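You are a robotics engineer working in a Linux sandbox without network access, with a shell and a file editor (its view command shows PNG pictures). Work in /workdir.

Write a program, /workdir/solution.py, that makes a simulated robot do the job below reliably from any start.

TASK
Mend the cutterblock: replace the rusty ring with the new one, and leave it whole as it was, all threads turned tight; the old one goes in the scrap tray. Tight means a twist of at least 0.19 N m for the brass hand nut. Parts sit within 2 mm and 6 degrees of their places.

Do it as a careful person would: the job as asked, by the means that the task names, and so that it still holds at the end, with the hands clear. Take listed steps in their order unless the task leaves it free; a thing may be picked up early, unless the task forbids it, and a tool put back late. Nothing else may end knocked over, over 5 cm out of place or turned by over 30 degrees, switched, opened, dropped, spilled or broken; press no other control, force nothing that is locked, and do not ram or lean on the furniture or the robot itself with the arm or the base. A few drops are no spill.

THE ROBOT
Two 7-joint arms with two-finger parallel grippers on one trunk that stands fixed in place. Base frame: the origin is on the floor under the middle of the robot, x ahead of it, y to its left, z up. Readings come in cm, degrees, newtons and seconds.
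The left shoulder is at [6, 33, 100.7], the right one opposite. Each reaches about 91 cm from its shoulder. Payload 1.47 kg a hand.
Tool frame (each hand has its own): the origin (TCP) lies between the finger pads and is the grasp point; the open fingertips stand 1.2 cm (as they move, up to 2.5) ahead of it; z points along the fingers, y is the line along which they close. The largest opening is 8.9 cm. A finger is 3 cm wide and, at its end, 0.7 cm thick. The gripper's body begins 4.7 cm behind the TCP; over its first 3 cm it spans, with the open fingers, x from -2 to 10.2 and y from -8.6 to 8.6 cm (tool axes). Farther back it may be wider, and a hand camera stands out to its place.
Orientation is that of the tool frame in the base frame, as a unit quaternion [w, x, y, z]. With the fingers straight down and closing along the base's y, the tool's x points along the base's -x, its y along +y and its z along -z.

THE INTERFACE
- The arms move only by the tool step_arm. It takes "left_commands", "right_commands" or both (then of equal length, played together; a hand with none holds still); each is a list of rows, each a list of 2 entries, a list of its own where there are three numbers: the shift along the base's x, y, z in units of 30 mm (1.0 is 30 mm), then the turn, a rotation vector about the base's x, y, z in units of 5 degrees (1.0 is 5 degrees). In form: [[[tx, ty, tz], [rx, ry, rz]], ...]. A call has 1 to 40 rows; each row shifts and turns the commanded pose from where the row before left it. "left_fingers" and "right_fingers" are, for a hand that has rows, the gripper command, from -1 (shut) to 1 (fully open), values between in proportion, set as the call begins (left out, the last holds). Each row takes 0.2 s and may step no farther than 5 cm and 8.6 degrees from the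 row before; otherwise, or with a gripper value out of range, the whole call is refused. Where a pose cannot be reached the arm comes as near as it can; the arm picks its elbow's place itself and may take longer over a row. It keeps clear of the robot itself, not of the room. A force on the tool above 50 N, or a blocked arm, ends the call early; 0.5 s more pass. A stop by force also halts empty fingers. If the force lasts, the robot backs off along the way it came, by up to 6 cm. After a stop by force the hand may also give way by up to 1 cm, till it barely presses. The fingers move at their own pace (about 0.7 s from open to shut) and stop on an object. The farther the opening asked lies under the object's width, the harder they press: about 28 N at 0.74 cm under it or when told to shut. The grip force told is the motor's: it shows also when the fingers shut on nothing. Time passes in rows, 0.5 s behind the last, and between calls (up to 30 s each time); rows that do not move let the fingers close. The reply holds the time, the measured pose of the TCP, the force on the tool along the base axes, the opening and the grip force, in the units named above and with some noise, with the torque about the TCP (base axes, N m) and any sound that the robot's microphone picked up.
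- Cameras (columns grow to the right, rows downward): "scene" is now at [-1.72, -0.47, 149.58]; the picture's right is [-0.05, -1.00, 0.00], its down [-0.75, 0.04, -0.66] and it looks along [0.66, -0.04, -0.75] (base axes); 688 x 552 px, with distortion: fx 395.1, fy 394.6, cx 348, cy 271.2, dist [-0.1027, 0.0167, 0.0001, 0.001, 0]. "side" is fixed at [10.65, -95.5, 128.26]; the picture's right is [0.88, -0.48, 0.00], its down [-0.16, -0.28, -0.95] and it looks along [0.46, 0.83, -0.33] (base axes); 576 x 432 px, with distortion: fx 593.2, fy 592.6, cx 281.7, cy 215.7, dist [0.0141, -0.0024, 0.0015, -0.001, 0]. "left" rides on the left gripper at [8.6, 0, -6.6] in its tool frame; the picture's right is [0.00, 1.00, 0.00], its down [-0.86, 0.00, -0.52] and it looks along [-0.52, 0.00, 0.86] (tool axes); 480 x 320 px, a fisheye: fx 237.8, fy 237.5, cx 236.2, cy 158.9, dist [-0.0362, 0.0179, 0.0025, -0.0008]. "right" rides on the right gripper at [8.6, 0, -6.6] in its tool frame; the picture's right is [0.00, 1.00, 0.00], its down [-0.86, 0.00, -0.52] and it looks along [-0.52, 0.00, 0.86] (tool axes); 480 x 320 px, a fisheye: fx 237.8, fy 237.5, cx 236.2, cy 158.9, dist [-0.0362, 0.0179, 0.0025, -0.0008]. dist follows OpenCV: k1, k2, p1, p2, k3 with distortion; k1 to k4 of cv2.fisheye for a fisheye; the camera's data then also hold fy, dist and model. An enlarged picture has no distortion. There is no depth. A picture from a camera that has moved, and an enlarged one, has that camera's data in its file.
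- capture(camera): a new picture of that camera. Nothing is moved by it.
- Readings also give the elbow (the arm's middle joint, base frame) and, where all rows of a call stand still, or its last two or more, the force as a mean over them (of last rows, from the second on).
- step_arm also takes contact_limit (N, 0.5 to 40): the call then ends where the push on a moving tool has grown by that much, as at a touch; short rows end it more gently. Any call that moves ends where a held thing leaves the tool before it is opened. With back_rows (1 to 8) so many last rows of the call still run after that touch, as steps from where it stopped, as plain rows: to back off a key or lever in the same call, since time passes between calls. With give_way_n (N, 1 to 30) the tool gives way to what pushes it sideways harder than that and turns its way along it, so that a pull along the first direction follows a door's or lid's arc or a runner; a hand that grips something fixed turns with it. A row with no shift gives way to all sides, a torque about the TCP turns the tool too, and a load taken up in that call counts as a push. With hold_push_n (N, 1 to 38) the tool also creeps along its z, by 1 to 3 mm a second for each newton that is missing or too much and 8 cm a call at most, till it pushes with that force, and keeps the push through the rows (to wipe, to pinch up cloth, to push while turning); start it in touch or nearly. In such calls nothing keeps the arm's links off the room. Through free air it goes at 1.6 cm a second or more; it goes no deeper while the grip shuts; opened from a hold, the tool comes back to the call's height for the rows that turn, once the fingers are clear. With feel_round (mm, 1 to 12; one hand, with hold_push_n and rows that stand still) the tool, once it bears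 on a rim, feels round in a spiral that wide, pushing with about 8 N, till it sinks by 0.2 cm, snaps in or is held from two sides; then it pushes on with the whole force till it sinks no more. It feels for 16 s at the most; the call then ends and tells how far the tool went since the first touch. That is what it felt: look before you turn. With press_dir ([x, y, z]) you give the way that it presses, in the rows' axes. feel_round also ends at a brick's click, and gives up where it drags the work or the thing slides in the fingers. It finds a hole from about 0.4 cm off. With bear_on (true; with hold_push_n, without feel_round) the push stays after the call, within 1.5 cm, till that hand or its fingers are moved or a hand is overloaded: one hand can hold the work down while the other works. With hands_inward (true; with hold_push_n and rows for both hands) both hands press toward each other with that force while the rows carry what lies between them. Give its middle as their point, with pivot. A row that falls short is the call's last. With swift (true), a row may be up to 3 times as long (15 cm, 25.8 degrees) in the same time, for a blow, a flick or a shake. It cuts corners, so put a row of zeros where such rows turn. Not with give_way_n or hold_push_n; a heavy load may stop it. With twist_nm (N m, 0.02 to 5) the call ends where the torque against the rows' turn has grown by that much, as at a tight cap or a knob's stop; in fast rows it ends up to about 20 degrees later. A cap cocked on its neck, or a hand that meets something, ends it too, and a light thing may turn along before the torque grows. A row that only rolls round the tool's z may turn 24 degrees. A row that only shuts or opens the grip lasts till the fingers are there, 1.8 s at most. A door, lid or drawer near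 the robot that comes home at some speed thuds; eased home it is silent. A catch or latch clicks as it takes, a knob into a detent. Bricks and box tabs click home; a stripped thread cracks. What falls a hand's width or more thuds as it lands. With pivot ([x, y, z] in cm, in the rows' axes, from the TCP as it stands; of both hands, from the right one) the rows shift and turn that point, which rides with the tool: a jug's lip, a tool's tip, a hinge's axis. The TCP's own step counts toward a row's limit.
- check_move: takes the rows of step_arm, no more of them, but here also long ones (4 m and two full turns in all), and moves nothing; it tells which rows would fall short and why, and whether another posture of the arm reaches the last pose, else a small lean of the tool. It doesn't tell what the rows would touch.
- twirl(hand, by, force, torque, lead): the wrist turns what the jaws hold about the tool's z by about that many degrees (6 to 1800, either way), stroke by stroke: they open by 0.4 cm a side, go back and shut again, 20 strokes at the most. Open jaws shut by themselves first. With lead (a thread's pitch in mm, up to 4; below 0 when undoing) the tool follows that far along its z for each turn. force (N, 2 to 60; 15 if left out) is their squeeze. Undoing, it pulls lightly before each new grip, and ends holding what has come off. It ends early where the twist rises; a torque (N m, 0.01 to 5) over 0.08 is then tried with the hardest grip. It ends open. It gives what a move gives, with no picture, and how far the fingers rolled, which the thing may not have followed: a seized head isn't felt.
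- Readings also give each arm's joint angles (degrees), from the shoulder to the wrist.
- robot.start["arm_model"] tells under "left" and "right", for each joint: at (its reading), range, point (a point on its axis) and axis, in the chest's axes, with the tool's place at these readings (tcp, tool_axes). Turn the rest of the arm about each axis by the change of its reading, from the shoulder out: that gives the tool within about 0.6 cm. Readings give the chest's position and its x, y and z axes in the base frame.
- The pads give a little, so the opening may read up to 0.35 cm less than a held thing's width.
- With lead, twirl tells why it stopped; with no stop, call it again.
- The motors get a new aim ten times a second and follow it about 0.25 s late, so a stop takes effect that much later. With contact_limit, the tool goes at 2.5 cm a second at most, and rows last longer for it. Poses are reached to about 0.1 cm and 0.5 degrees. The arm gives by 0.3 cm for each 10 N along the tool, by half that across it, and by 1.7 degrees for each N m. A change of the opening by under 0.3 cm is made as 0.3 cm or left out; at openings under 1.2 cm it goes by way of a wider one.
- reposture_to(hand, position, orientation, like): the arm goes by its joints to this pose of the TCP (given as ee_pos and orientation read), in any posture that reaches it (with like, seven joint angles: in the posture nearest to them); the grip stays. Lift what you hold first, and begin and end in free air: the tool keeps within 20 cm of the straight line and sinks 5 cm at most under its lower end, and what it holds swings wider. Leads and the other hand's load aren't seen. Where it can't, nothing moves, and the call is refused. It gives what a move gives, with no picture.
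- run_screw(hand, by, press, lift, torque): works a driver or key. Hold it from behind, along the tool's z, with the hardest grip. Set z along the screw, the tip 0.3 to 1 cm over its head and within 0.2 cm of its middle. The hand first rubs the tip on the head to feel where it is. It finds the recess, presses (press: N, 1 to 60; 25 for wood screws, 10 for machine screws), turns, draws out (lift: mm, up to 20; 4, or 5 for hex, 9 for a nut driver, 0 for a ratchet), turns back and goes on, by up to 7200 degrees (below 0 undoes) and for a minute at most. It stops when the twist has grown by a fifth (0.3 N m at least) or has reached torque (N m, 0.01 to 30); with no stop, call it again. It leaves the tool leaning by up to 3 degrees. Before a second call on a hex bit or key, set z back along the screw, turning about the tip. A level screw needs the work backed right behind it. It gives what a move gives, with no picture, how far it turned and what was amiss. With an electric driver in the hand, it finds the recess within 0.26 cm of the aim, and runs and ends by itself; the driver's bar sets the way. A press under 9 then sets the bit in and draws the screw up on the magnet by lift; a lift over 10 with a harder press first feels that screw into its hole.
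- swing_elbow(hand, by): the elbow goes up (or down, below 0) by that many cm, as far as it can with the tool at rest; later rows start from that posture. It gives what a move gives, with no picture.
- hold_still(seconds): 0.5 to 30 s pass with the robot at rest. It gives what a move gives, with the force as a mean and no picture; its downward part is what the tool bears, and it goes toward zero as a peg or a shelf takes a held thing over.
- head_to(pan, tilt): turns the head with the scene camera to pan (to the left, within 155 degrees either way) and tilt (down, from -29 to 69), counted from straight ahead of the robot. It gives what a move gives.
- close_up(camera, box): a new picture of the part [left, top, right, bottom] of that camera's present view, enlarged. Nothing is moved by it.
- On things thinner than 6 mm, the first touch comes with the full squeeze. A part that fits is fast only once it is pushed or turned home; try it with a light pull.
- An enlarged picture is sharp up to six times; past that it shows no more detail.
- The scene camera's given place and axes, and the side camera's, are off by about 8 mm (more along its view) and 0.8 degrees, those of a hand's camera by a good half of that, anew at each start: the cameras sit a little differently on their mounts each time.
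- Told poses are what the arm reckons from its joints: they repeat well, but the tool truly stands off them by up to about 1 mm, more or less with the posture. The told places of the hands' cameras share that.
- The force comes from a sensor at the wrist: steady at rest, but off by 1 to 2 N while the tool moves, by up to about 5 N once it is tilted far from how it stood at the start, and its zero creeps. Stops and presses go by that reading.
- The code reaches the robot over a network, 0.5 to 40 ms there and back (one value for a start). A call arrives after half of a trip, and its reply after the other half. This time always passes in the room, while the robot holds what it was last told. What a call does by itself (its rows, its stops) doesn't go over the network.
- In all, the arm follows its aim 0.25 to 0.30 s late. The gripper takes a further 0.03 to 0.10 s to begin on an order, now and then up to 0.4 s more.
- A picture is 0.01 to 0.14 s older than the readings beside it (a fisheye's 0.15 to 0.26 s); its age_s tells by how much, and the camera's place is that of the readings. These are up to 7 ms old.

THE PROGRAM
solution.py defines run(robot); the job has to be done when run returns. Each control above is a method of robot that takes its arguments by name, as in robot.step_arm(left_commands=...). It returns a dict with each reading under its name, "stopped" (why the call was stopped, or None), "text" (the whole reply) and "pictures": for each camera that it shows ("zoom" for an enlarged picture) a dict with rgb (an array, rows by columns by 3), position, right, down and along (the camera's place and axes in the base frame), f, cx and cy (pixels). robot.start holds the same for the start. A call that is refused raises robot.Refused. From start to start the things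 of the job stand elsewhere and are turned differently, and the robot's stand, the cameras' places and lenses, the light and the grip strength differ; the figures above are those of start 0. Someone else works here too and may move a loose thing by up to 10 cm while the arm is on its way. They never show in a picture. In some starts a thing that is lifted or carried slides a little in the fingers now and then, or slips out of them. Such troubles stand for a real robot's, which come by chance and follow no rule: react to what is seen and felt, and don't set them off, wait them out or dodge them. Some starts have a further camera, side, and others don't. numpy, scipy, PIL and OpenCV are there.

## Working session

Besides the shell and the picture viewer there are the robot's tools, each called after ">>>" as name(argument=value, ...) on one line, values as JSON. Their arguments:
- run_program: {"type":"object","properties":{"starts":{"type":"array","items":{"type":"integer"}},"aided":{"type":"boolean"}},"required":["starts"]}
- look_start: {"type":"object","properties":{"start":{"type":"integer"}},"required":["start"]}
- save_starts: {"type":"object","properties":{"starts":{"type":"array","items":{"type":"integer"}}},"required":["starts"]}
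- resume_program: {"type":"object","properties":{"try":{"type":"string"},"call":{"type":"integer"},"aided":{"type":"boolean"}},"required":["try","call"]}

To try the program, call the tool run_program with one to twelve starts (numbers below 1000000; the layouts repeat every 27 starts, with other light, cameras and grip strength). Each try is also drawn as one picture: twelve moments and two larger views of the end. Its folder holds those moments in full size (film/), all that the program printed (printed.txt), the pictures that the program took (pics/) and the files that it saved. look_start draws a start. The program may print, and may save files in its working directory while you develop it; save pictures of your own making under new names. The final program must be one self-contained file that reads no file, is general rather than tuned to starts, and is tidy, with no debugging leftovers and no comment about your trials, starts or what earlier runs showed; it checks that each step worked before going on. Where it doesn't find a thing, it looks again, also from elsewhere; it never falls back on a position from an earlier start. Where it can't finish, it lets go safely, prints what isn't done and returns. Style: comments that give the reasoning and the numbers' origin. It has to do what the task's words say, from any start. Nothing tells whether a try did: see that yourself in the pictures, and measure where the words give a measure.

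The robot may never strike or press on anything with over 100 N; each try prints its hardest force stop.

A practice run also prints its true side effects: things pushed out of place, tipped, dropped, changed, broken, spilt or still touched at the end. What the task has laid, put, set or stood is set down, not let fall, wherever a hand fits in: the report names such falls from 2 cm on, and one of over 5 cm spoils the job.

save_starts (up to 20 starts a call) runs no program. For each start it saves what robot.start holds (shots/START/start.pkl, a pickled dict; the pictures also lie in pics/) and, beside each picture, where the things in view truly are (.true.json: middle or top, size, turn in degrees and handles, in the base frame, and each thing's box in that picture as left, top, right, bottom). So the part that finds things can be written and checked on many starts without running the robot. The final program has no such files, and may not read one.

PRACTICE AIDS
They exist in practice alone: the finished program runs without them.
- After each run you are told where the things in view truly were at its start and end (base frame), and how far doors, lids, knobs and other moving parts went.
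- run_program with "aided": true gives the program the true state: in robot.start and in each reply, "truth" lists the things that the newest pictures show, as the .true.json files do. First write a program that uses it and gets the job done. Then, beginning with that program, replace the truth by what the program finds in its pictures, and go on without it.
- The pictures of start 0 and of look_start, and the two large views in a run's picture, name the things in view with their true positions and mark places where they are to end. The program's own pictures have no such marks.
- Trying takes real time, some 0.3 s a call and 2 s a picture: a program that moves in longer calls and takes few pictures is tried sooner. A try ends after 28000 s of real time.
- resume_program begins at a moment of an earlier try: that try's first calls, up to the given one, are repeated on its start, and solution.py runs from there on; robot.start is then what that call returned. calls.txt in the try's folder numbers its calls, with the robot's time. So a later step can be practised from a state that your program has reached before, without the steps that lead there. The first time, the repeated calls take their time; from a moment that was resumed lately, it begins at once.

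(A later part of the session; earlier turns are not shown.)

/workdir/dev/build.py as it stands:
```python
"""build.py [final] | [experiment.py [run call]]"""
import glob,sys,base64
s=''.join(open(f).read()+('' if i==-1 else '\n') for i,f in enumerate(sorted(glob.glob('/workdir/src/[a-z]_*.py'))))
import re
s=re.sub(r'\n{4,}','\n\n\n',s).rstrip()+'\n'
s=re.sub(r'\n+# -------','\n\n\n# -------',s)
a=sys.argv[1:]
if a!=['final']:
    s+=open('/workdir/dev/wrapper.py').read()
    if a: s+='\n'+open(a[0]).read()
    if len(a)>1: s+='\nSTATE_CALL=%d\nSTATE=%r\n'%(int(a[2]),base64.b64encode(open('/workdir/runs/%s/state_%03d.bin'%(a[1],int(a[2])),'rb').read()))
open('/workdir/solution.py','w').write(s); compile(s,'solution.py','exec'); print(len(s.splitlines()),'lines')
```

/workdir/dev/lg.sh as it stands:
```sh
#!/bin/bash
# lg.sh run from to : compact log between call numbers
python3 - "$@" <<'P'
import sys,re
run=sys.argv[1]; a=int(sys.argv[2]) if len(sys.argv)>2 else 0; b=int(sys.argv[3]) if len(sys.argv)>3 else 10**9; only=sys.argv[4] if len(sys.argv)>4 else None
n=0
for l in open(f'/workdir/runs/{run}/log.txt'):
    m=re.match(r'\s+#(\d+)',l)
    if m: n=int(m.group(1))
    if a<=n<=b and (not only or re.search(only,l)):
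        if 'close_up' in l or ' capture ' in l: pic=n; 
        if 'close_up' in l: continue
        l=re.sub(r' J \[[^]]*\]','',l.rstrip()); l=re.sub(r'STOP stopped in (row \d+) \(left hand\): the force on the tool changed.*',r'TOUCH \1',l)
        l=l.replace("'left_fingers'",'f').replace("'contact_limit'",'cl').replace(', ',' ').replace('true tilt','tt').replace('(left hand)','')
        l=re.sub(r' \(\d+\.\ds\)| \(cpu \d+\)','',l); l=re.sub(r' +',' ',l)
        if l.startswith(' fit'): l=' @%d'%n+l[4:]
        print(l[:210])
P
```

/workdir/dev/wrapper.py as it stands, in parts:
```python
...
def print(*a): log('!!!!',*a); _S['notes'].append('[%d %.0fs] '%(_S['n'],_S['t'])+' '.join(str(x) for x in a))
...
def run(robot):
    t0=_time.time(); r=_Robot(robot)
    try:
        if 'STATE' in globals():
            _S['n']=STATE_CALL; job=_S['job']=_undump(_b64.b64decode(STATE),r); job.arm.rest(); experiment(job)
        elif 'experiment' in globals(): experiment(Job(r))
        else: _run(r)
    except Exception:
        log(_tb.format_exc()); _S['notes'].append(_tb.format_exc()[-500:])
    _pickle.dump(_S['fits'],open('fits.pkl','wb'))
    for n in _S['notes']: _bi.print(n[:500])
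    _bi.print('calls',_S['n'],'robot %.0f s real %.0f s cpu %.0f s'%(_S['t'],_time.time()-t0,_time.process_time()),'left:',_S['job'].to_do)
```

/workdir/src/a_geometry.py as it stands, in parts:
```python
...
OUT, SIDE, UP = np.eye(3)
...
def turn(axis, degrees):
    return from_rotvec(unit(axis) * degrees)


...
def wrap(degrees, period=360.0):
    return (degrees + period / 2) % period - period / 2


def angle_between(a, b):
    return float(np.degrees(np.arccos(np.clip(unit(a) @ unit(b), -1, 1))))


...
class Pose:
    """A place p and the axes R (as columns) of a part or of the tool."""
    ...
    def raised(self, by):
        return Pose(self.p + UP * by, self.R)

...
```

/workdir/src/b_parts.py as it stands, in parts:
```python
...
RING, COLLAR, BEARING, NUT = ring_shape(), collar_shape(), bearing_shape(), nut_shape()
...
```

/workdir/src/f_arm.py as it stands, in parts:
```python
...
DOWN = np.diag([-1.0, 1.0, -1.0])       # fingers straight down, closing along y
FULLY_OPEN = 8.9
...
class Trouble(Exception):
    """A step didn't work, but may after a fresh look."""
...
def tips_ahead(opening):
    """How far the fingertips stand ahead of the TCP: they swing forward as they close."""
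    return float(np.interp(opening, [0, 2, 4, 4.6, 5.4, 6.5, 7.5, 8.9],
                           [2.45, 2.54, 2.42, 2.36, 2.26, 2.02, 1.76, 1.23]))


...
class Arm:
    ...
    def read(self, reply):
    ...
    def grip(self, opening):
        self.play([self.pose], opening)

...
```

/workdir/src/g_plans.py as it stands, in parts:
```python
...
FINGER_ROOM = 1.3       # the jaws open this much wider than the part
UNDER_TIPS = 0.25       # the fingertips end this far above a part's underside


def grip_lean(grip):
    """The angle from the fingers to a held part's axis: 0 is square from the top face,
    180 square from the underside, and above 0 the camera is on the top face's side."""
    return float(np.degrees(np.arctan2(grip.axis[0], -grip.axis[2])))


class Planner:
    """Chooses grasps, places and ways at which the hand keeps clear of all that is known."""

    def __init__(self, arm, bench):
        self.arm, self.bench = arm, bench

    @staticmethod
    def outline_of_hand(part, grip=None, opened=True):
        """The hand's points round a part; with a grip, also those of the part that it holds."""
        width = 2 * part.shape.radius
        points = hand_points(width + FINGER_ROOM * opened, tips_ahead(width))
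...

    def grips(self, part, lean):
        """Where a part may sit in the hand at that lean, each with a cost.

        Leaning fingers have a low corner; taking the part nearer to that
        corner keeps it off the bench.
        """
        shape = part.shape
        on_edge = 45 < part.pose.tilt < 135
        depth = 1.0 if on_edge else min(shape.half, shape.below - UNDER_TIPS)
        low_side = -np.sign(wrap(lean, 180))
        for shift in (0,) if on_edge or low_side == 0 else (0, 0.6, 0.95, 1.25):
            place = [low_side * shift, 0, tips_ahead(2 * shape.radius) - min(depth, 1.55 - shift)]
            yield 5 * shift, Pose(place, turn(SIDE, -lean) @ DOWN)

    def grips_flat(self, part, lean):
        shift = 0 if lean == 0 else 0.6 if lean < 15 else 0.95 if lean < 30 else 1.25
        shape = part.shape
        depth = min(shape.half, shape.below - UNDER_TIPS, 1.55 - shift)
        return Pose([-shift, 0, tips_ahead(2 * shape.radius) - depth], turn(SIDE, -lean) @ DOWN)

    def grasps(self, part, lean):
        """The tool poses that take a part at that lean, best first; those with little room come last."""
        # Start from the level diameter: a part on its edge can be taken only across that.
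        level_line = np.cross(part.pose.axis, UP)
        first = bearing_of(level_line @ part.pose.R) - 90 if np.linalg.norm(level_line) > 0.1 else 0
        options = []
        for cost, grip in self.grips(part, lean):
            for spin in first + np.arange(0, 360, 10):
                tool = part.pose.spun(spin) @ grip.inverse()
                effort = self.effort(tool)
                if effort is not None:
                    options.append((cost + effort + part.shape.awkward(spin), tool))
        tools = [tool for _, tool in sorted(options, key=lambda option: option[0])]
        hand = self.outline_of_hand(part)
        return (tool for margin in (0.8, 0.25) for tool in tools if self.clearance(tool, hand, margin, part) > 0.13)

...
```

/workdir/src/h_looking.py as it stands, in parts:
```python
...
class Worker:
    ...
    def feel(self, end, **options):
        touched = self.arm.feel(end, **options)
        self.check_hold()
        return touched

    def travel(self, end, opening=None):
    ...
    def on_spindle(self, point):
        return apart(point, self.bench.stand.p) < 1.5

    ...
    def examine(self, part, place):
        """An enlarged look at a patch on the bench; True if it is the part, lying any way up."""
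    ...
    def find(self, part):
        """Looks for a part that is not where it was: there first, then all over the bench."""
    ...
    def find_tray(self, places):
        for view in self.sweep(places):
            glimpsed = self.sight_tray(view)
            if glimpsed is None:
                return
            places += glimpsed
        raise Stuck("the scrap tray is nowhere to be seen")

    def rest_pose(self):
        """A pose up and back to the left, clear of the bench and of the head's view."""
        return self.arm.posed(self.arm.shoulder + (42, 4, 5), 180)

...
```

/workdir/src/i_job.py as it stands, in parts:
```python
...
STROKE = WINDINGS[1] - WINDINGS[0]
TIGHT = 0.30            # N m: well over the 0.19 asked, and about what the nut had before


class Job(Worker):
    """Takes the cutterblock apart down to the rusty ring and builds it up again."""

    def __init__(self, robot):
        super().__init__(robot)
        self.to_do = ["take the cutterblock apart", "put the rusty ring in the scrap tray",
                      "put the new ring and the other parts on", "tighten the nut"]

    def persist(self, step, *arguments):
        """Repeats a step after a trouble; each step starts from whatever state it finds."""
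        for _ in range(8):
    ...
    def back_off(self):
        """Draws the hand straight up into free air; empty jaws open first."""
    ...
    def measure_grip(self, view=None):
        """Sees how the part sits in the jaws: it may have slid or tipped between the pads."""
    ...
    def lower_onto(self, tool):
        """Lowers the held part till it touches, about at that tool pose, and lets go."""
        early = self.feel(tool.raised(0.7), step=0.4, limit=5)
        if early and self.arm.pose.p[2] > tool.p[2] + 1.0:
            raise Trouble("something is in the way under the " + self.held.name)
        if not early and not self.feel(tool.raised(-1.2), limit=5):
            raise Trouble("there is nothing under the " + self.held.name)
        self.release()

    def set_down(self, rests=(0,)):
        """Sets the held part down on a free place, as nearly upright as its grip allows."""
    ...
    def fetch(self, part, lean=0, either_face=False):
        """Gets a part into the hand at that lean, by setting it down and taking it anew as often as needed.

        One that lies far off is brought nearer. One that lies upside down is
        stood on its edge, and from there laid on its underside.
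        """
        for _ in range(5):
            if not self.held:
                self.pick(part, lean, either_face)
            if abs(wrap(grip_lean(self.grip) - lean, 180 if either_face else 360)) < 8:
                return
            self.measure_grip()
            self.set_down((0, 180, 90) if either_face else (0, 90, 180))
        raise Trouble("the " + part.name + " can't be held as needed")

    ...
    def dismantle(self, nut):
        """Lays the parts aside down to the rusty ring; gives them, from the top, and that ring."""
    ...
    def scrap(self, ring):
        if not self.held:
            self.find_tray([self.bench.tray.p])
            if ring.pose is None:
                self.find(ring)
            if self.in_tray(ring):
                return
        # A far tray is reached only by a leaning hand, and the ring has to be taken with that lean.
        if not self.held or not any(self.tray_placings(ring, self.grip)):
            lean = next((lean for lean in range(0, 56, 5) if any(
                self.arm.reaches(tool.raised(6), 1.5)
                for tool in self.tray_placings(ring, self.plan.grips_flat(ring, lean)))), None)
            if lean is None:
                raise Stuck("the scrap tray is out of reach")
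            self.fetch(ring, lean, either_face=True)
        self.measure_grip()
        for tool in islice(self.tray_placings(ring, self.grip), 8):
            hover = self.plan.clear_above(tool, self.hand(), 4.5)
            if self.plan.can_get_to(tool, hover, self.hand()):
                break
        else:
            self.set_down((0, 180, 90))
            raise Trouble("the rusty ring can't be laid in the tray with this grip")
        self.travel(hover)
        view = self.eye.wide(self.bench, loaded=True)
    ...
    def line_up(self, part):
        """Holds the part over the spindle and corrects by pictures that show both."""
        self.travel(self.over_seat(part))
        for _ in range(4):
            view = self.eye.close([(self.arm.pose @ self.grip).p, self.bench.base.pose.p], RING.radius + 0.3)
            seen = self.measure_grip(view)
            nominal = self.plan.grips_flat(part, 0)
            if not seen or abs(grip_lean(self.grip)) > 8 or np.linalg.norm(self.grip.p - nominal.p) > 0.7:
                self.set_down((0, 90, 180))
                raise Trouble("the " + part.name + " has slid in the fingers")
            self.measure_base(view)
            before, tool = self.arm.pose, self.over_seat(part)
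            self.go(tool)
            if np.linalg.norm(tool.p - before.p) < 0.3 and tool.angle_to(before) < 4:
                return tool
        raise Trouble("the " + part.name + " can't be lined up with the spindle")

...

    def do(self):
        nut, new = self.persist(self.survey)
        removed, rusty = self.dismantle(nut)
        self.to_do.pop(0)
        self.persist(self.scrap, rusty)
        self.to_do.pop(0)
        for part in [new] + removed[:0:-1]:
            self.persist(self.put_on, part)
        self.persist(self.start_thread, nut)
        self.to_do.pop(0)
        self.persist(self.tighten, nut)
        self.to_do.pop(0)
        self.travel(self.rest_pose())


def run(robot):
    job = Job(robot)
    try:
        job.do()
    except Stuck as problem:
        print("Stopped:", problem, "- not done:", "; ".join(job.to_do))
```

```bash
cd /workdir && dev/lg.sh 017_start0 176 352 | grep -v "capture left" | cut -c1-170
```

```text
 @176 inspect ring q 0.78 [69.52 17.2 82.5 ] yaw 30.2 tilt 0.4 | err [ 0.02 0.2 -0. ] yaw 0.2 tt 0 rusty ring
 #178 251s 2 [69.44 17.2 87.68] F [0.1 -0.1 0.2] T [0.02 0.01 0.0] w 7.08
 #179 254s 9 {cl: 6} [69.28 17.11 84.22] F [0.3 -0.1 0.2] T [0.03 0.04 -0.01] w 7.08
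 #180 255s 1 {f: -1.0} [69.27 17.07 84.27] F [-0.1 -0.2 0.0] T [-0.01 -0.01 -0.02] w 5.8
 #181 257s 16 {cl: 12} [69.34 17.02 87.29] F [0.4 -1.3 0.6] T [-0.1 -0.07 -0.01] w 1.99 STOP stopped in row 7 : the held thing left the tool; the commanded pose is now th
!!!! Trying again: the rusty ring slipped out of the fingers
BACK_OFF
 #182 258s 1 {f: 0.24} [69.33 17.05 87.28] F [0.3 0.2 0.0] T [-0.02 0.04 -0.01] w 5.49
 #183 259s 1 {cl: 12} [69.34 17.05 87.29] F [0.2 0.0 -0.2] T [0.01 0.02 -0.01] w 5.49
SCRAP rusty ring
FIND_TRAY
 #184 262s 14 {f: 1.0} [56.99 -5.6 100.95] F [0.0 0.3 -0.4] T [-0.05 0.0 0.0] w 8.88
 @186_box q 0.98 [ 62.9 -10.6 74. ] yaw 69 [([63.0 -11.3 74.4] -111.0)]
FIND rusty ring
 #187 268s 13 {f: 1.0} [69.57 17.31 93.04] F [0.2 0.1 -0.2] T [-0.01 0.03 0.0] w 8.88
 @189 find_on_spindle ring q 0.75 [69.45 17.22 82.48] yaw 30.2 tilt 0.3 | err [-0.05 0.22 -0.02] yaw 0.2 tt 0 rusty ring
PICK rusty ring 5 True
 #191 274s 13 {f: 0.6} [69.32 17.13 87.73] F [0.0 0.4 -0.2] T [-0.05 -0.02 -0.01] w 7.08
 @193 inspect ring q 0.78 [69.46 17.16 82.47] yaw 30.3 tilt 0.4 | err [-0.04 0.16 -0.03] yaw 0.3 tt 0 rusty ring
 #195 276s 2 [69.32 17.14 87.73] F [0.1 0.0 -0.2] T [0.0 0.02 0.0] w 7.08
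 #196 278s 9 {cl: 6} [69.36 17.1 84.16] F [0.2 0.3 0.1] T [-0.04 0.03 -0.01] w 7.08
 #197 280s 1 {f: -1.0} [69.36 17.06 84.19] F [1.3 -2.1 -0.3] T [-0.02 0.02 -0.01] w 5.8
 #198 284s 16 {cl: 12} [69.34 17.17 91.86] F [0.2 0.1 -2.7] T [-0.01 0.03 -0.02] w 5.8
 @200 measure_grip ring q 0.76 [69.4 17.25 90.14] yaw 30.0 tilt 0.8 | err [0. 0.15 0.04] yaw 0.0 tt 0 rusty ring
 #202 289s 15 [62.8 -10.65 81.35] F [-0.2 0.3 -2.4] T [-0.03 -0.03 0.0] w 5.8
 #205 292s 10 {cl: 5} [62.84 -10.65 77.52] F [0.2 0.3 -2.8] T [-0.04 0.03 -0.02] w 5.8
 #206 295s 16 {cl: 5} [62.83 -10.67 76.82] F [0.0 -0.1 -1.3] T [0.03 0.02 0.0] w 5.8 TOUCH row 10
 #207 296s 1 {f: 0.6} [62.84 -10.67 76.84] F [0.2 0.0 -0.1] T [0.01 0.02 -0.01] w 7.11
 #208 297s 2 [62.88 -10.69 80.32] F [0.2 0.0 -0.3] T [0.0 0.03 0.0] w 7.11
 @210 inspect ring q 0.84 [ 62.92 -10.53 75.07] yaw 2.2 tilt 0.7 | err [ 0.02 0.17 -0.03] yaw 0.2 tt 0 rusty ring
== state 210
PUT_ON new ring
PICK new ring 0 False
 #212 303s 17 {f: 0.6} [60.47 2.53 79.92] F [0.1 0.1 -0.1] T [-0.01 0.01 0.0] w 7.11
 @214 inspect ring q 0.84 [60.56 2.4 74.69] yaw 95.1 tilt 0.2 | err [ 0.06 0.2 -0.01] yaw 0.1 tt 0 ring
 #216 306s 2 [60.51 2.42 79.92] F [0.0 0.1 -0.1] T [-0.01 -0.01 0.0] w 7.11
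 #217 308s 9 {cl: 6} [60.59 2.4 76.41] F [-0.1 0.1 0.1] T [0.0 -0.02 0.01] w 7.11
 #218 310s 1 {f: -1.0} [60.6 2.42 76.42] F [-0.4 0.4 0.0] T [-0.04 -0.03 0.01] w 5.8
 #219 311s 4 {cl: 12} [60.55 2.44 78.42] F [-0.1 0.2 -2.7] T [-0.02 -0.02 0.0] w 5.8
LINE_UP new ring
 #220 315s 16 [69.71 17.23 91.95] F [-0.1 0.3 -3.1] T [-0.05 -0.01 0.0] w 5.8
 @222 measure_grip ring q 0.85 [69.56 17.28 90.23] yaw 20.1 tilt 0.2 | err [-0.04 0.18 0.03] yaw 0.1 tt 0 ring
 @222 measure_base ring q 0.83 [69.54 17.24 81.1 ] yaw 10.0 tilt 0.0 | err [ 0.04 0.24 -0. ] yaw 0.0 tt 0 ring
 #223 318s 3 [69.72 17.22 91.9] F [-0.1 0.3 -2.6] T [-0.03 -0.03 0.0] w 5.8
 @225 measure_grip ring q 0.87 [69.57 17.26 90.19] yaw 29.6 tilt 0.2 | err [-0.03 0.16 -0.01] yaw -0.4 tt 0 ring
 @225 measure_base ring q 0.86 [69.52 17.26 81.1 ] yaw 10.2 tilt 0.0 | err [ 0.02 0.26 -0. ] yaw 0.2 tt 0 ring
 #226 320s 2 [69.63 17.21 91.85] F [0.1 0.2 -2.3] T [-0.03 0.0 0.01] w 5.8
 #227 329s 40 {cl: 7} [69.68 17.15 84.2] F [-1.2 0.5 2.8] T [0.07 0.09 0.02] w 5.8
 #228 330s 1 {f: 0.6} [69.67 17.15 84.22] F [0.0 0.4 0.0] T [-0.05 -0.01 0.01] w 7.11
 #229 331s 2 [69.73 17.19 87.5] F [-0.2 0.7 0.1] T [-0.1 -0.04 0.0] w 7.11
 @231 inspect ring q 0.83 [69.52 17.21 82.49] yaw 30.2 tilt 0.4 | err [ 0.02 0.21 -0.01] yaw 0.2 tt 0 ring
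== state 231
PUT_ON ring
PICK ring 0 False
 #233 335s 10 {f: 0.6} [54.51 10.47 80.2] F [-0.2 0.2 0.0] T [-0.01 -0.05 0.0] w 7.11
 @235 inspect ring q 0.89 [54.29 10.47 74.71] yaw 45.3 tilt 0.2 | err [-0.01 0.17 0.01] yaw 0.3 tt 0 ring
 #237 338s 2 [54.33 10.43 79.91] F [0.0 0.1 0.1] T [-0.01 0.0 0.0] w 7.11
 #238 340s 9 {cl: 6} [54.26 10.5 76.39] F [0.2 0.3 0.0] T [-0.05 0.02 0.01] w 7.11
 #239 342s 1 {f: -1.0} [54.26 10.49 76.42] F [-0.1 0.2 -0.1] T [-0.04 0.01 0.02] w 5.8
 #240 343s 4 {cl: 12} [54.23 10.48 78.46] F [0.0 0.3 -2.6] T [-0.05 0.0 0.0] w 5.8
LINE_UP ring
 #241 347s 16 [69.5 17.18 91.81] F [0.3 0.3 -2.8] T [-0.03 0.04 0.0] w 5.8
 @243 measure_grip ring q 0.88 [69.41 17.28 90.15] yaw 50.4 tilt 0.5 | err [ 0.01 0.17 -0.05] yaw 0.4 tt 0 ring
 @243 measure_base ring q 0.80 [69.51 17.26 82.5 ] yaw 30.3 tilt 0.0 | err [ 0.01 0.26 -0. ] yaw 0.3 tt 0 ring
 #244 350s 2 [69.65 17.22 91.99] F [-0.1 0.1 -2.5] T [-0.01 -0.02 0.0] w 5.8
 #245 357s 34 {cl: 7} [69.57 17.16 85.65] F [-0.4 -1.2 -1.9] T [-0.02 0.0 0.01] w 5.8 TOUCH row 34
 #246 358s 1 {f: 0.6} [69.63 17.28 85.62] F [0.0 0.3 0.1] T [-0.03 -0.01 0.0] w 7.11
 #247 359s 2 [69.63 17.26 89.17] F [0.0 0.3 -0.1] T [-0.04 -0.01 0.0] w 7.11
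 @249 inspect ring q 0.84 [69.49 17.2 83.87] yaw 50.6 tilt 0.3 | err [-0.01 0.2 -0.03] yaw -0.4 tt 0 ring
== state 249
PUT_ON collar
PICK collar 0 False
 #251 364s 15 {f: 0.42} [57.52 40.97 80.02] F [0.1 0.1 0.2] T [0.0 0.0 0.01] w 6.33
 @253 inspect collar q 0.94 [57.56 41.04 74.55] yaw 74.1 tilt 0.4 | err [-0.04 0.14 -0.05] yaw 0.1 tt 0 top collar
 #255 367s 2 [57.48 41.07 80.0] F [0.1 0.2 -0.1] T [-0.02 0.0 0.0] w 6.33
 #256 369s 9 {cl: 6} [57.55 41.06 76.53] F [0.2 0.1 0.0] T [-0.01 0.03 0.01] w 6.33
 #257 371s 1 {f: -1.0} [57.63 41.05 76.68] F [-0.5 0.1 2.6] T [-0.01 0.04 0.0] w 5.01
 #258 372s 4 {cl: 12} [57.65 41.1 78.67] F [0.1 0.1 -1.6] T [0.0 0.0 -0.01] w 5.01
LINE_UP collar
 #259 375s 14 [69.48 17.22 92.03] F [0.1 0.1 -1.7] T [0.0 0.01 -0.01] w 5.01
 @261 measure_grip collar q 0.92 [69.33 17.17 89.98] yaw 50.4 tilt 0.4 | err [-0.07 0.07 -0.02] yaw 1.4 tt 0 top collar
 @261 measure_base ring q 0.78 [69.49 17.21 83.9 ] yaw 50.9 tilt 0.0 | err [-0.01 0.21 -0. ] yaw -0.1 tt 0 ring
 #262 378s 2 [69.65 17.33 92.25] F [-0.1 0.2 -1.5] T [-0.02 -0.02 0.0] w 5.01
 #263 384s 27 {cl: 7} [69.59 17.21 87.28] F [-1.1 -2.5 2.5] T [0.03 0.02 0.02] w 5.01
 #264 386s 1 {f: 0.42} [69.59 17.22 87.27] F [0.2 0.0 0.1] T [0.01 0.01 0.0] w 6.33
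 #265 387s 2 [69.62 17.32 90.63] F [0.0 0.1 -0.2] T [-0.01 0.0 0.0] w 6.33
 @267 inspect collar q 0.83 [69.47 17.2 85.15] yaw 51.0 tilt 0.5 | err [-0.03 0.2 -0.05] yaw 2.0 tt 0 top collar
== state 267
PUT_ON bearing
PICK bearing 0 False
 #269 391s 14 {f: 0.34} [67.6 35.45 80.09] F [0.0 0.1 -0.1] T [-0.01 -0.01 0.0] w 5.91
 @271 inspect bearing q 0.98 [67.62 35.52 74.69] yaw 17.1 tilt 0.3 | err [ 0.02 0.12 -0.01] yaw -0.0 tt 0 guide bearing
 #273 394s 2 [67.57 35.51 80.12] F [0.1 0.1 -0.4] T [-0.01 0.0 0.0] w 5.91
 #274 396s 9 {cl: 6} [67.62 35.48 76.56] F [0.1 0.2 -0.1] T [-0.02 0.0 0.01] w 5.91
 #275 398s 1 {f: -1.0} [67.64 35.5 76.59] F [0.0 0.3 0.0] T [-0.04 -0.01 0.01] w 4.68
 #276 399s 4 {cl: 12} [67.64 35.52 78.63] F [-0.2 -0.1 -1.4] T [0.02 -0.04 -0.01] w 4.68
LINE_UP bearing
 #277 402s 14 [69.5 17.18 92.01] F [-0.1 0.2 -1.2] T [-0.02 -0.03 0.0] w 4.68
 @279 measure_grip bearing q 0.96 [69.43 17.24 90.12] yaw 1.0 tilt 0.4 | err [0.03 0.14 0.02] yaw 0.0 tt 0 guide bearing
 @279 measure_base collar q 0.79 [69.49 17.23 85.2 ] yaw 51.6 tilt 0.0 | err [-0.01 0.23 -0. ] yaw 2.6 tt 0 top collar
 #280 405s 2 [69.61 17.22 92.08] F [-0.1 0.2 -1.1] T [-0.03 -0.03 0.0] w 4.68
 #281 410s 20 {cl: 7} [69.58 17.17 88.4] F [-1.1 0.4 3.0] T [0.04 0.07 0.01] w 4.68
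 #282 411s 1 {f: 0.34} [69.58 17.17 88.39] F [0.1 0.1 0.1] T [0.0 0.01 0.0] w 5.96
 #283 412s 2 [69.57 17.24 91.63] F [0.1 0.0 0.0] T [0.01 0.0 0.0] w 5.96
 @285 inspect bearing q 0.95 [69.52 17.22 86.51] yaw 1.1 tilt 0.5 | err [0.02 0.22 0.01] yaw -0.0 tt 0 guide bearing
== state 285
START_THREAD nut
PICK nut 0 False
 #287 417s 12 {f: 0.24} [56.51 29.94 80.4] F [0.0 0.0 0.0] T [0.0 -0.01 0.0] w 5.49
 @289 inspect nut q 0.99 [56.5 30.07 75.1 ] yaw 164.7 tilt 0.3 | err [-0. 0.17 0.05] yaw -0.3 tt 0 brass hand nut
 #291 419s 2 [56.52 30.05 80.32] F [-0.1 0.1 0.0] T [-0.01 -0.01 0.0] w 5.49
 #292 422s 9 {cl: 6} [56.54 30.07 76.98] F [0.0 0.1 0.1] T [0.0 -0.01 0.01] w 5.49
 #293 423s 1 {f: -1.0} [56.53 30.07 76.99] F [0.0 0.3 0.1] T [-0.04 -0.02 0.01] w 4.17
 #294 424s 4 {cl: 12} [56.55 30.07 78.96] F [-0.1 0.4 -1.5] T [-0.06 -0.01 0.0] w 4.17
LINE_UP nut
 #295 428s 16 [69.39 17.25 92.45] F [-0.1 0.2 -1.7] T [-0.03 -0.02 0.0] w 4.17
 @297 measure_grip nut q 0.94 [69.44 17.29 90.56] yaw -123.9 tilt 0.5 | err [0.04 0.19 0.01] yaw 0.1 tt 0 brass hand nut
 @297 measure_base bearing q 0.97 [69.51 17.19 86.5 ] yaw 1.1 tilt 0.0 | err [ 0.01 0.19 -0. ] yaw -0.0 tt 0 guide bearing
 #298 430s 2 [69.5 17.21 92.51] F [0.1 0.2 -1.5] T [-0.02 0.0 0.0] w 4.17
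 #299 433s 17 {cl: 5} [69.45 17.16 91.37] F [-0.1 -0.7 -0.3] T [0.01 0.05 0.01] w 4.17 TOUCH row 11
 #300 437s 12 {'hold_push_n': 4} [69.42 17.05 91.18] F [0.2 -0.3 3.0] T [-0.03 0.03 0.04] w 4.12
 #301 439s 6 {cl: 6} [69.43 17.06 91.18] F [-0.2 -0.8 -0.5] T [-0.04 0.06 -0.04] w 4.12 TOUCH row 6
== state 301
TIGHTEN nut
 #302 440s 1 {f: 0.24} [69.41 17.16 91.18] F [0.2 0.0 -0.1] T [0.0 0.01 -0.01] w 5.49
 #303 442s 12 [69.42 17.17 91.23] F [-0.2 0.3 0.1] T [-0.05 -0.04 -0.01] w 5.49
 @305 inspect nut q 0.97 [69.53 17.18 89.3 ] yaw 17.0 tilt 0.3 | err [ 0.03 0.18 -0.05] yaw -0.0 tt 0 brass hand nut
 #306 445s 2 [69.53 17.18 91.05] F [-0.1 0.4 0.1] T [-0.06 -0.03 0.0] w 5.49
 #307 446s 1 {f: -1.0} [69.49 17.15 91.05] F [0.1 -0.3 0.1] T [-0.04 0.01 0.0] w 4.2
 #308 450s 12 {'twist_nm': 0.1} [69.47 17.07 90.9] F [1.8 -1.8 -0.1] T [0.02 -0.02 0.03] w 4.2
 #309 450s 1 {f: 0.24} [69.52 17.23 90.94] F [0.1 0.3 0.0] T [-0.05 0.0 0.0] w 5.52
 #310 454s 12 [69.49 17.16 90.97] F [0.1 0.0 -0.2] T [-0.01 0.01 -0.01] w 5.52
 @312 inspect nut q 0.98 [69.5 17.19 89.15] yaw 96.7 tilt 0.3 | err [0. 0.19 0. ] yaw -0.3 tt 0 brass hand nut
 #313 456s 2 [69.51 17.25 90.98] F [0.0 0.3 -0.1] T [-0.05 -0.01 0.0] w 5.52
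 #314 457s 1 {f: -1.0} [69.46 17.19 90.98] F [-3.2 0.5 0.7] T [-0.04 -0.02 0.0] w 4.12
 #315 461s 12 {'twist_nm': 0.1} [69.42 17.03 90.79] F [-1.8 -2.1 -0.1] T [-0.01 -0.03 0.01] w 4.12
 #316 462s 1 {f: 0.24} [69.52 17.24 90.81] F [0.2 0.1 -0.2] T [-0.02 0.03 0.0] w 5.49
 #317 465s 12 [69.55 17.24 90.84] F [0.2 0.6 -0.4] T [-0.08 0.03 0.0] w 5.49
 @319 inspect nut q 0.97 [69.51 17.17 88.96] yaw 176.4 tilt 0.3 | err [0.01 0.17 0.01] yaw 0.4 tt 0 brass hand nut
 #320 467s 2 [69.55 17.18 90.81] F [0.1 0.1 -0.1] T [-0.01 0.0 0.0] w 5.49
 #321 469s 1 {f: -1.0} [69.5 17.14 90.82] F [1.5 -1.9 0.0] T [-0.14 0.1 0.01] w 4.2
 #322 472s 12 {'twist_nm': 0.1} [69.47 17.06 90.65] F [2.1 -3.4 -0.1] T [-0.02 -0.02 0.02] w 4.2
 #323 473s 1 {f: 0.24} [69.47 17.06 90.64] F [0.2 0.2 -0.3] T [-0.03 0.03 0.0] w 5.52
 #324 476s 12 [69.49 17.25 90.66] F [0.1 0.4 -0.2] T [-0.04 0.0 0.0] w 5.52
 @326 inspect nut q 0.97 [69.52 17.18 88.84] yaw -103.7 tilt 0.3 | err [ 0.02 0.18 -0.01] yaw 0.3 tt 0 brass hand nut
 #327 478s 2 [69.51 17.2 90.64] F [0.1 0.2 -0.3] T [-0.04 0.02 0.0] w 5.52
 #328 480s 1 {f: -1.0} [69.47 17.16 90.65] F [-3.5 0.6 0.6] T [-0.01 0.01 0.0] w 4.17
 #329 483s 12 {'twist_nm': 0.1} [69.48 17.05 90.48] F [-1.4 -1.7 -0.1] T [-0.03 -0.02 0.04] w 4.17
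 #330 484s 1 {f: 0.24} [69.53 17.22 90.53] F [0.1 0.5 -0.2] T [-0.08 0.01 0.01] w 5.49
 #331 487s 12 [69.51 17.21 90.55] F [0.2 0.1 0.0] T [-0.01 0.03 -0.01] w 5.49
 @333 inspect nut q 0.98 [69.53 17.17 88.68] yaw -24.0 tilt 0.3 | err [0.02 0.17 0.03] yaw 0.0 tt 0 brass hand nut
 #334 489s 2 [69.54 17.2 90.49] F [0.1 0.2 0.0] T [-0.03 0.0 0.0] w 5.49
 #335 491s 1 {f: -1.0} [69.49 17.16 90.5] F [-3.5 0.5 0.7] T [-0.04 0.01 -0.01] w 4.2
 #336 496s 12 {'twist_nm': 0.1} [69.46 17.07 90.32] F [-1.9 -1.7 0.0] T [-0.06 -0.01 0.04] w 4.17
 #337 496s 1 {f: 0.24} [69.51 17.14 90.34] F [0.3 0.1 -0.1] T [-0.02 0.03 0.0] w 5.49
 #338 499s 12 [69.55 17.19 90.29] F [0.2 0.0 -0.3] T [-0.02 0.03 -0.01] w 5.49
 @340 inspect nut q 0.98 [69.49 17.19 88.53] yaw 56.5 tilt 0.3 | err [-0.01 0.19 -0.02] yaw -0.5 tt 0 brass hand nut
 #341 502s 2 [69.47 17.21 90.32] F [0.1 0.1 -0.3] T [-0.03 0.0 0.0] w 5.49
 #342 503s 1 {f: -1.0} [69.46 17.19 90.33] F [0.1 0.0 -0.1] T [-0.03 0.01 0.01] w 4.17
 #343 504s 5 {'twist_nm': 0.1} [69.64 17.11 90.27] F [5.9 -0.5 -0.1] T [-0.05 -0.13 0.03] w 4.17
 #344 508s 22 {'twist_nm': 0.1} [69.52 17.03 90.2] F [0.0 1.9 0.1] T [-0.02 -0.02 -0.24] w 4.12 STOP stopped in row 15 : the torque grew by the amount asked; the commande
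 #345 508s 1 [69.51 17.03 90.2] F [-1.2 2.5 0.0] T [-0.07 0.0 0.26] w 4.12
 #346 509s 1 [69.51 17.03 90.2] F [-1.3 2.4 0.3] T [-0.05 -0.01 0.3] w 4.12
 #347 510s 1 [69.51 17.03 90.2] F [-1.2 2.7 0.2] T [-0.02 0.03 0.32] w 4.12
 #348 511s 1 {f: 0.24} [69.53 16.95 90.17] F [0.2 0.3 -0.2] T [-0.05 0.02 0.0] w 5.43
 #349 512s 2 [69.54 16.97 93.77] F [0.2 0.1 0.0] T [-0.03 0.03 -0.01] w 5.43
 @351 inspect nut q 0.93 [69.49 17.18 88.4 ] yaw -136.9 tilt 0.3 | err [-0.01 0.18 -0.05] yaw 0.1 tt 0 brass hand nut
 #352 518s 19 [47.93 36.92 105.8] F [0.3 0.1 -0.2] T [-0.01 0.03 -0.01] w 5.43
```

View /workdir/runs/017_start0/film.png

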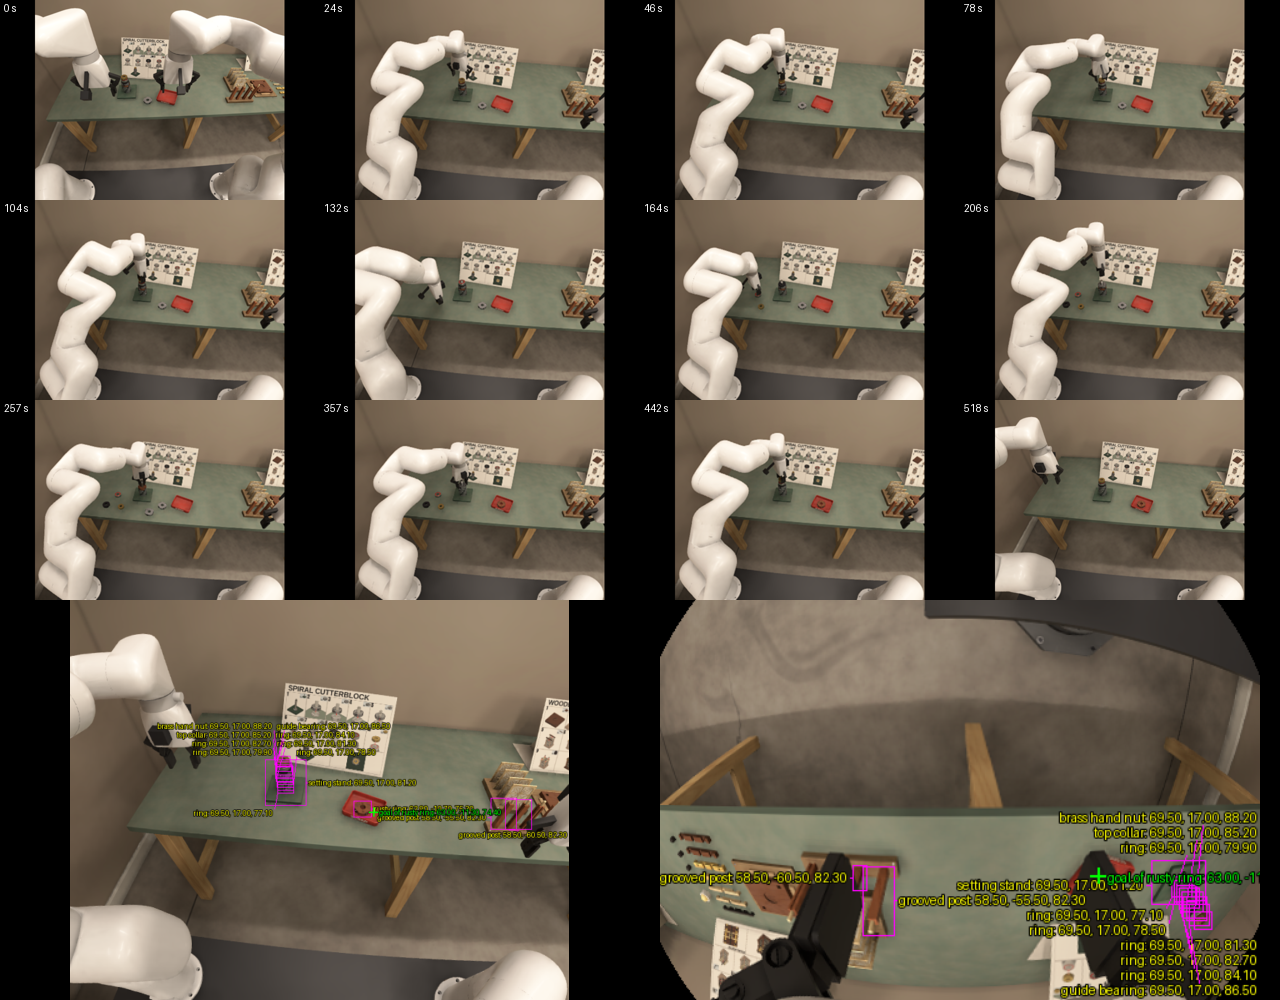

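```bash
cd /workdir && python3 - <<'E'
s=open('src/g_plans.py').read()
old=s[s.index("    def grips(self"):s.index("    def grasps(")]
s=s.replace(old,'''    def grips(self, part, lean):
        """Where a part may sit in the hand at that lean, each with a cost."""
        if 45 < part.pose.tilt < 135:
            return [(0, grip_on(part.shape, lean, depth=1.0))]
        return [(5 * shift, grip_on(part.shape, lean, shift)) for shift in (SHIFTS if wrap(lean, 180) else SHIFTS[:1])]

''')
s=s.replace('''

class Planner:''','''

def grip_on(shape, lean=0, shift=0.0, depth=None):
    """A part's pose in the tool frame, its middle that deep between the fingertips.

    Leaning fingers have a low corner; with the part shifted toward it, that corner stays off the bench.
    """
    depth = depth or min(shape.half, shape.below - UNDER_TIPS, 1.55 - shift)
    return Pose([-np.sign(wrap(lean, 180)) * shift, 0, tips_ahead(2 * shape.radius) - depth], turn(SIDE, -lean) @ DOWN)


class Planner:''')
s=s.replace('''UNDER_TIPS = 0.25       # the fingertips end this far above a part's underside
''','''UNDER_TIPS = 0.25       # the fingertips end this far above a part's underside
SHIFTS = (0, 0.6, 0.95, 1.25)   # of a part across the 3 cm wide pads: enough for leans of 0, 15, 30 and 55 degrees
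''')
open('src/g_plans.py','w').write(s)

s=open('src/i_job.py').read()
s=s.replace("self.plan.grips_flat(ring, lean)","grip_on(RING, lean, SHIFTS[min(3, (lean + 14) // 15)])")
s=s.replace("""            nominal = self.plan.grips_flat(part, 0)
            if not seen or abs(grip_lean(self.grip)) > 8 or np.linalg.norm(self.grip.p - nominal.p) > 0.7:""",
"""            if not seen or differ(self.grip, grip_on(part.shape)):""")
s=s.replace('''        early = self.feel(tool.raised(0.7), step=0.4, limit=5)
''','''        planned = self.grip
        if self.measure_grip() and differ(self.grip, planned):
            raise Trouble("the " + self.held.name + " has slid in the fingers")
        early = self.feel(tool.raised(0.7), step=0.4, limit=5)
''')
s=s.replace('''

class Job(Worker):''','''

def differ(grip, other):
    """Whether two grips differ by more than the hand can make up for in passing."""
    return np.linalg.norm(grip.p - other.p) > 0.7 or angle_between(grip.axis, other.axis) > 8


class Job(Worker):''')
s=s.replace('''            self.find_tray([self.bench.tray.p])
            if ring.pose is None:
                self.find(ring)
''','''            self.find_tray([self.bench.tray.p])
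            if ring.pose is None or not (self.on_spindle(ring.pose.p) or self.examine(ring, ring.pose.p)):
                self.find(ring)
''')
s=s.replace('''        self.measure_grip()
        for tool in islice(self.tray_placings''','''        for tool in islice(self.tray_placings''')
old=s[s.index("    def do(self):"):]
s=s.replace(old,'''    def do(self):
        nut, new = self.persist(self.survey)
        removed, rusty = self.dismantle(nut)
        self.to_do.remove(TAKE_APART)
        self.persist(self.scrap, rusty)
        self.to_do.remove(SCRAP)
        for part in [new] + removed[:0:-1]:
            self.persist(self.put_on, part)
        self.persist(self.start_thread, nut)
        self.to_do.remove(BUILD_UP)
        self.persist(self.tighten, nut)
        self.to_do.remove(TIGHTEN)
        self.to_do.append(SCRAP)        # someone may have been at the tray since
        self.persist(self.scrap, rusty)
        self.to_do.remove(SCRAP)

    def clear_away(self):
        """Sets down whatever is still held and takes the hand clear of the bench."""
        self.back_off()
        if self.held:
            self.set_down((0, 180, 90))
        self.travel(self.rest_pose(), FULLY_OPEN)


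def run(robot):
    job = Job(robot)
    try:
        job.do()
    except Stuck as problem:
        print("Stopped:", problem)
    try:
        if job.bench.stand is not None:
            job.persist(job.clear_away)
    except Stuck:
        print("The hand couldn't be taken clear of the bench.")
    print("Not done: " + "; ".join(job.to_do) if job.to_do else "The cutterblock is mended.")
''')
s=s.replace('''        self.to_do = ["take the cutterblock apart", "put the rusty ring in the scrap tray",
                      "put the new ring and the other parts on", "tighten the nut"]
''','''        self.to_do = [TAKE_APART, SCRAP, BUILD_UP, TIGHTEN]
''')
s=s.replace('''about what the nut had before
''','''about what the nut had before
TAKE_APART, SCRAP = "take the cutterblock apart", "lay the rusty ring in the scrap tray"
BUILD_UP, TIGHTEN = "put the new ring and the other parts on", "tighten the nut"
''')
open('src/i_job.py','w').write(s)
s=open('dev/wrapper.py').read()
s=s.replace(",'left:',_S['job'].to_do)",")")
open('dev/wrapper.py','w').write(s)
E
python3 dev/build.py
```

```text
1881 lines
```

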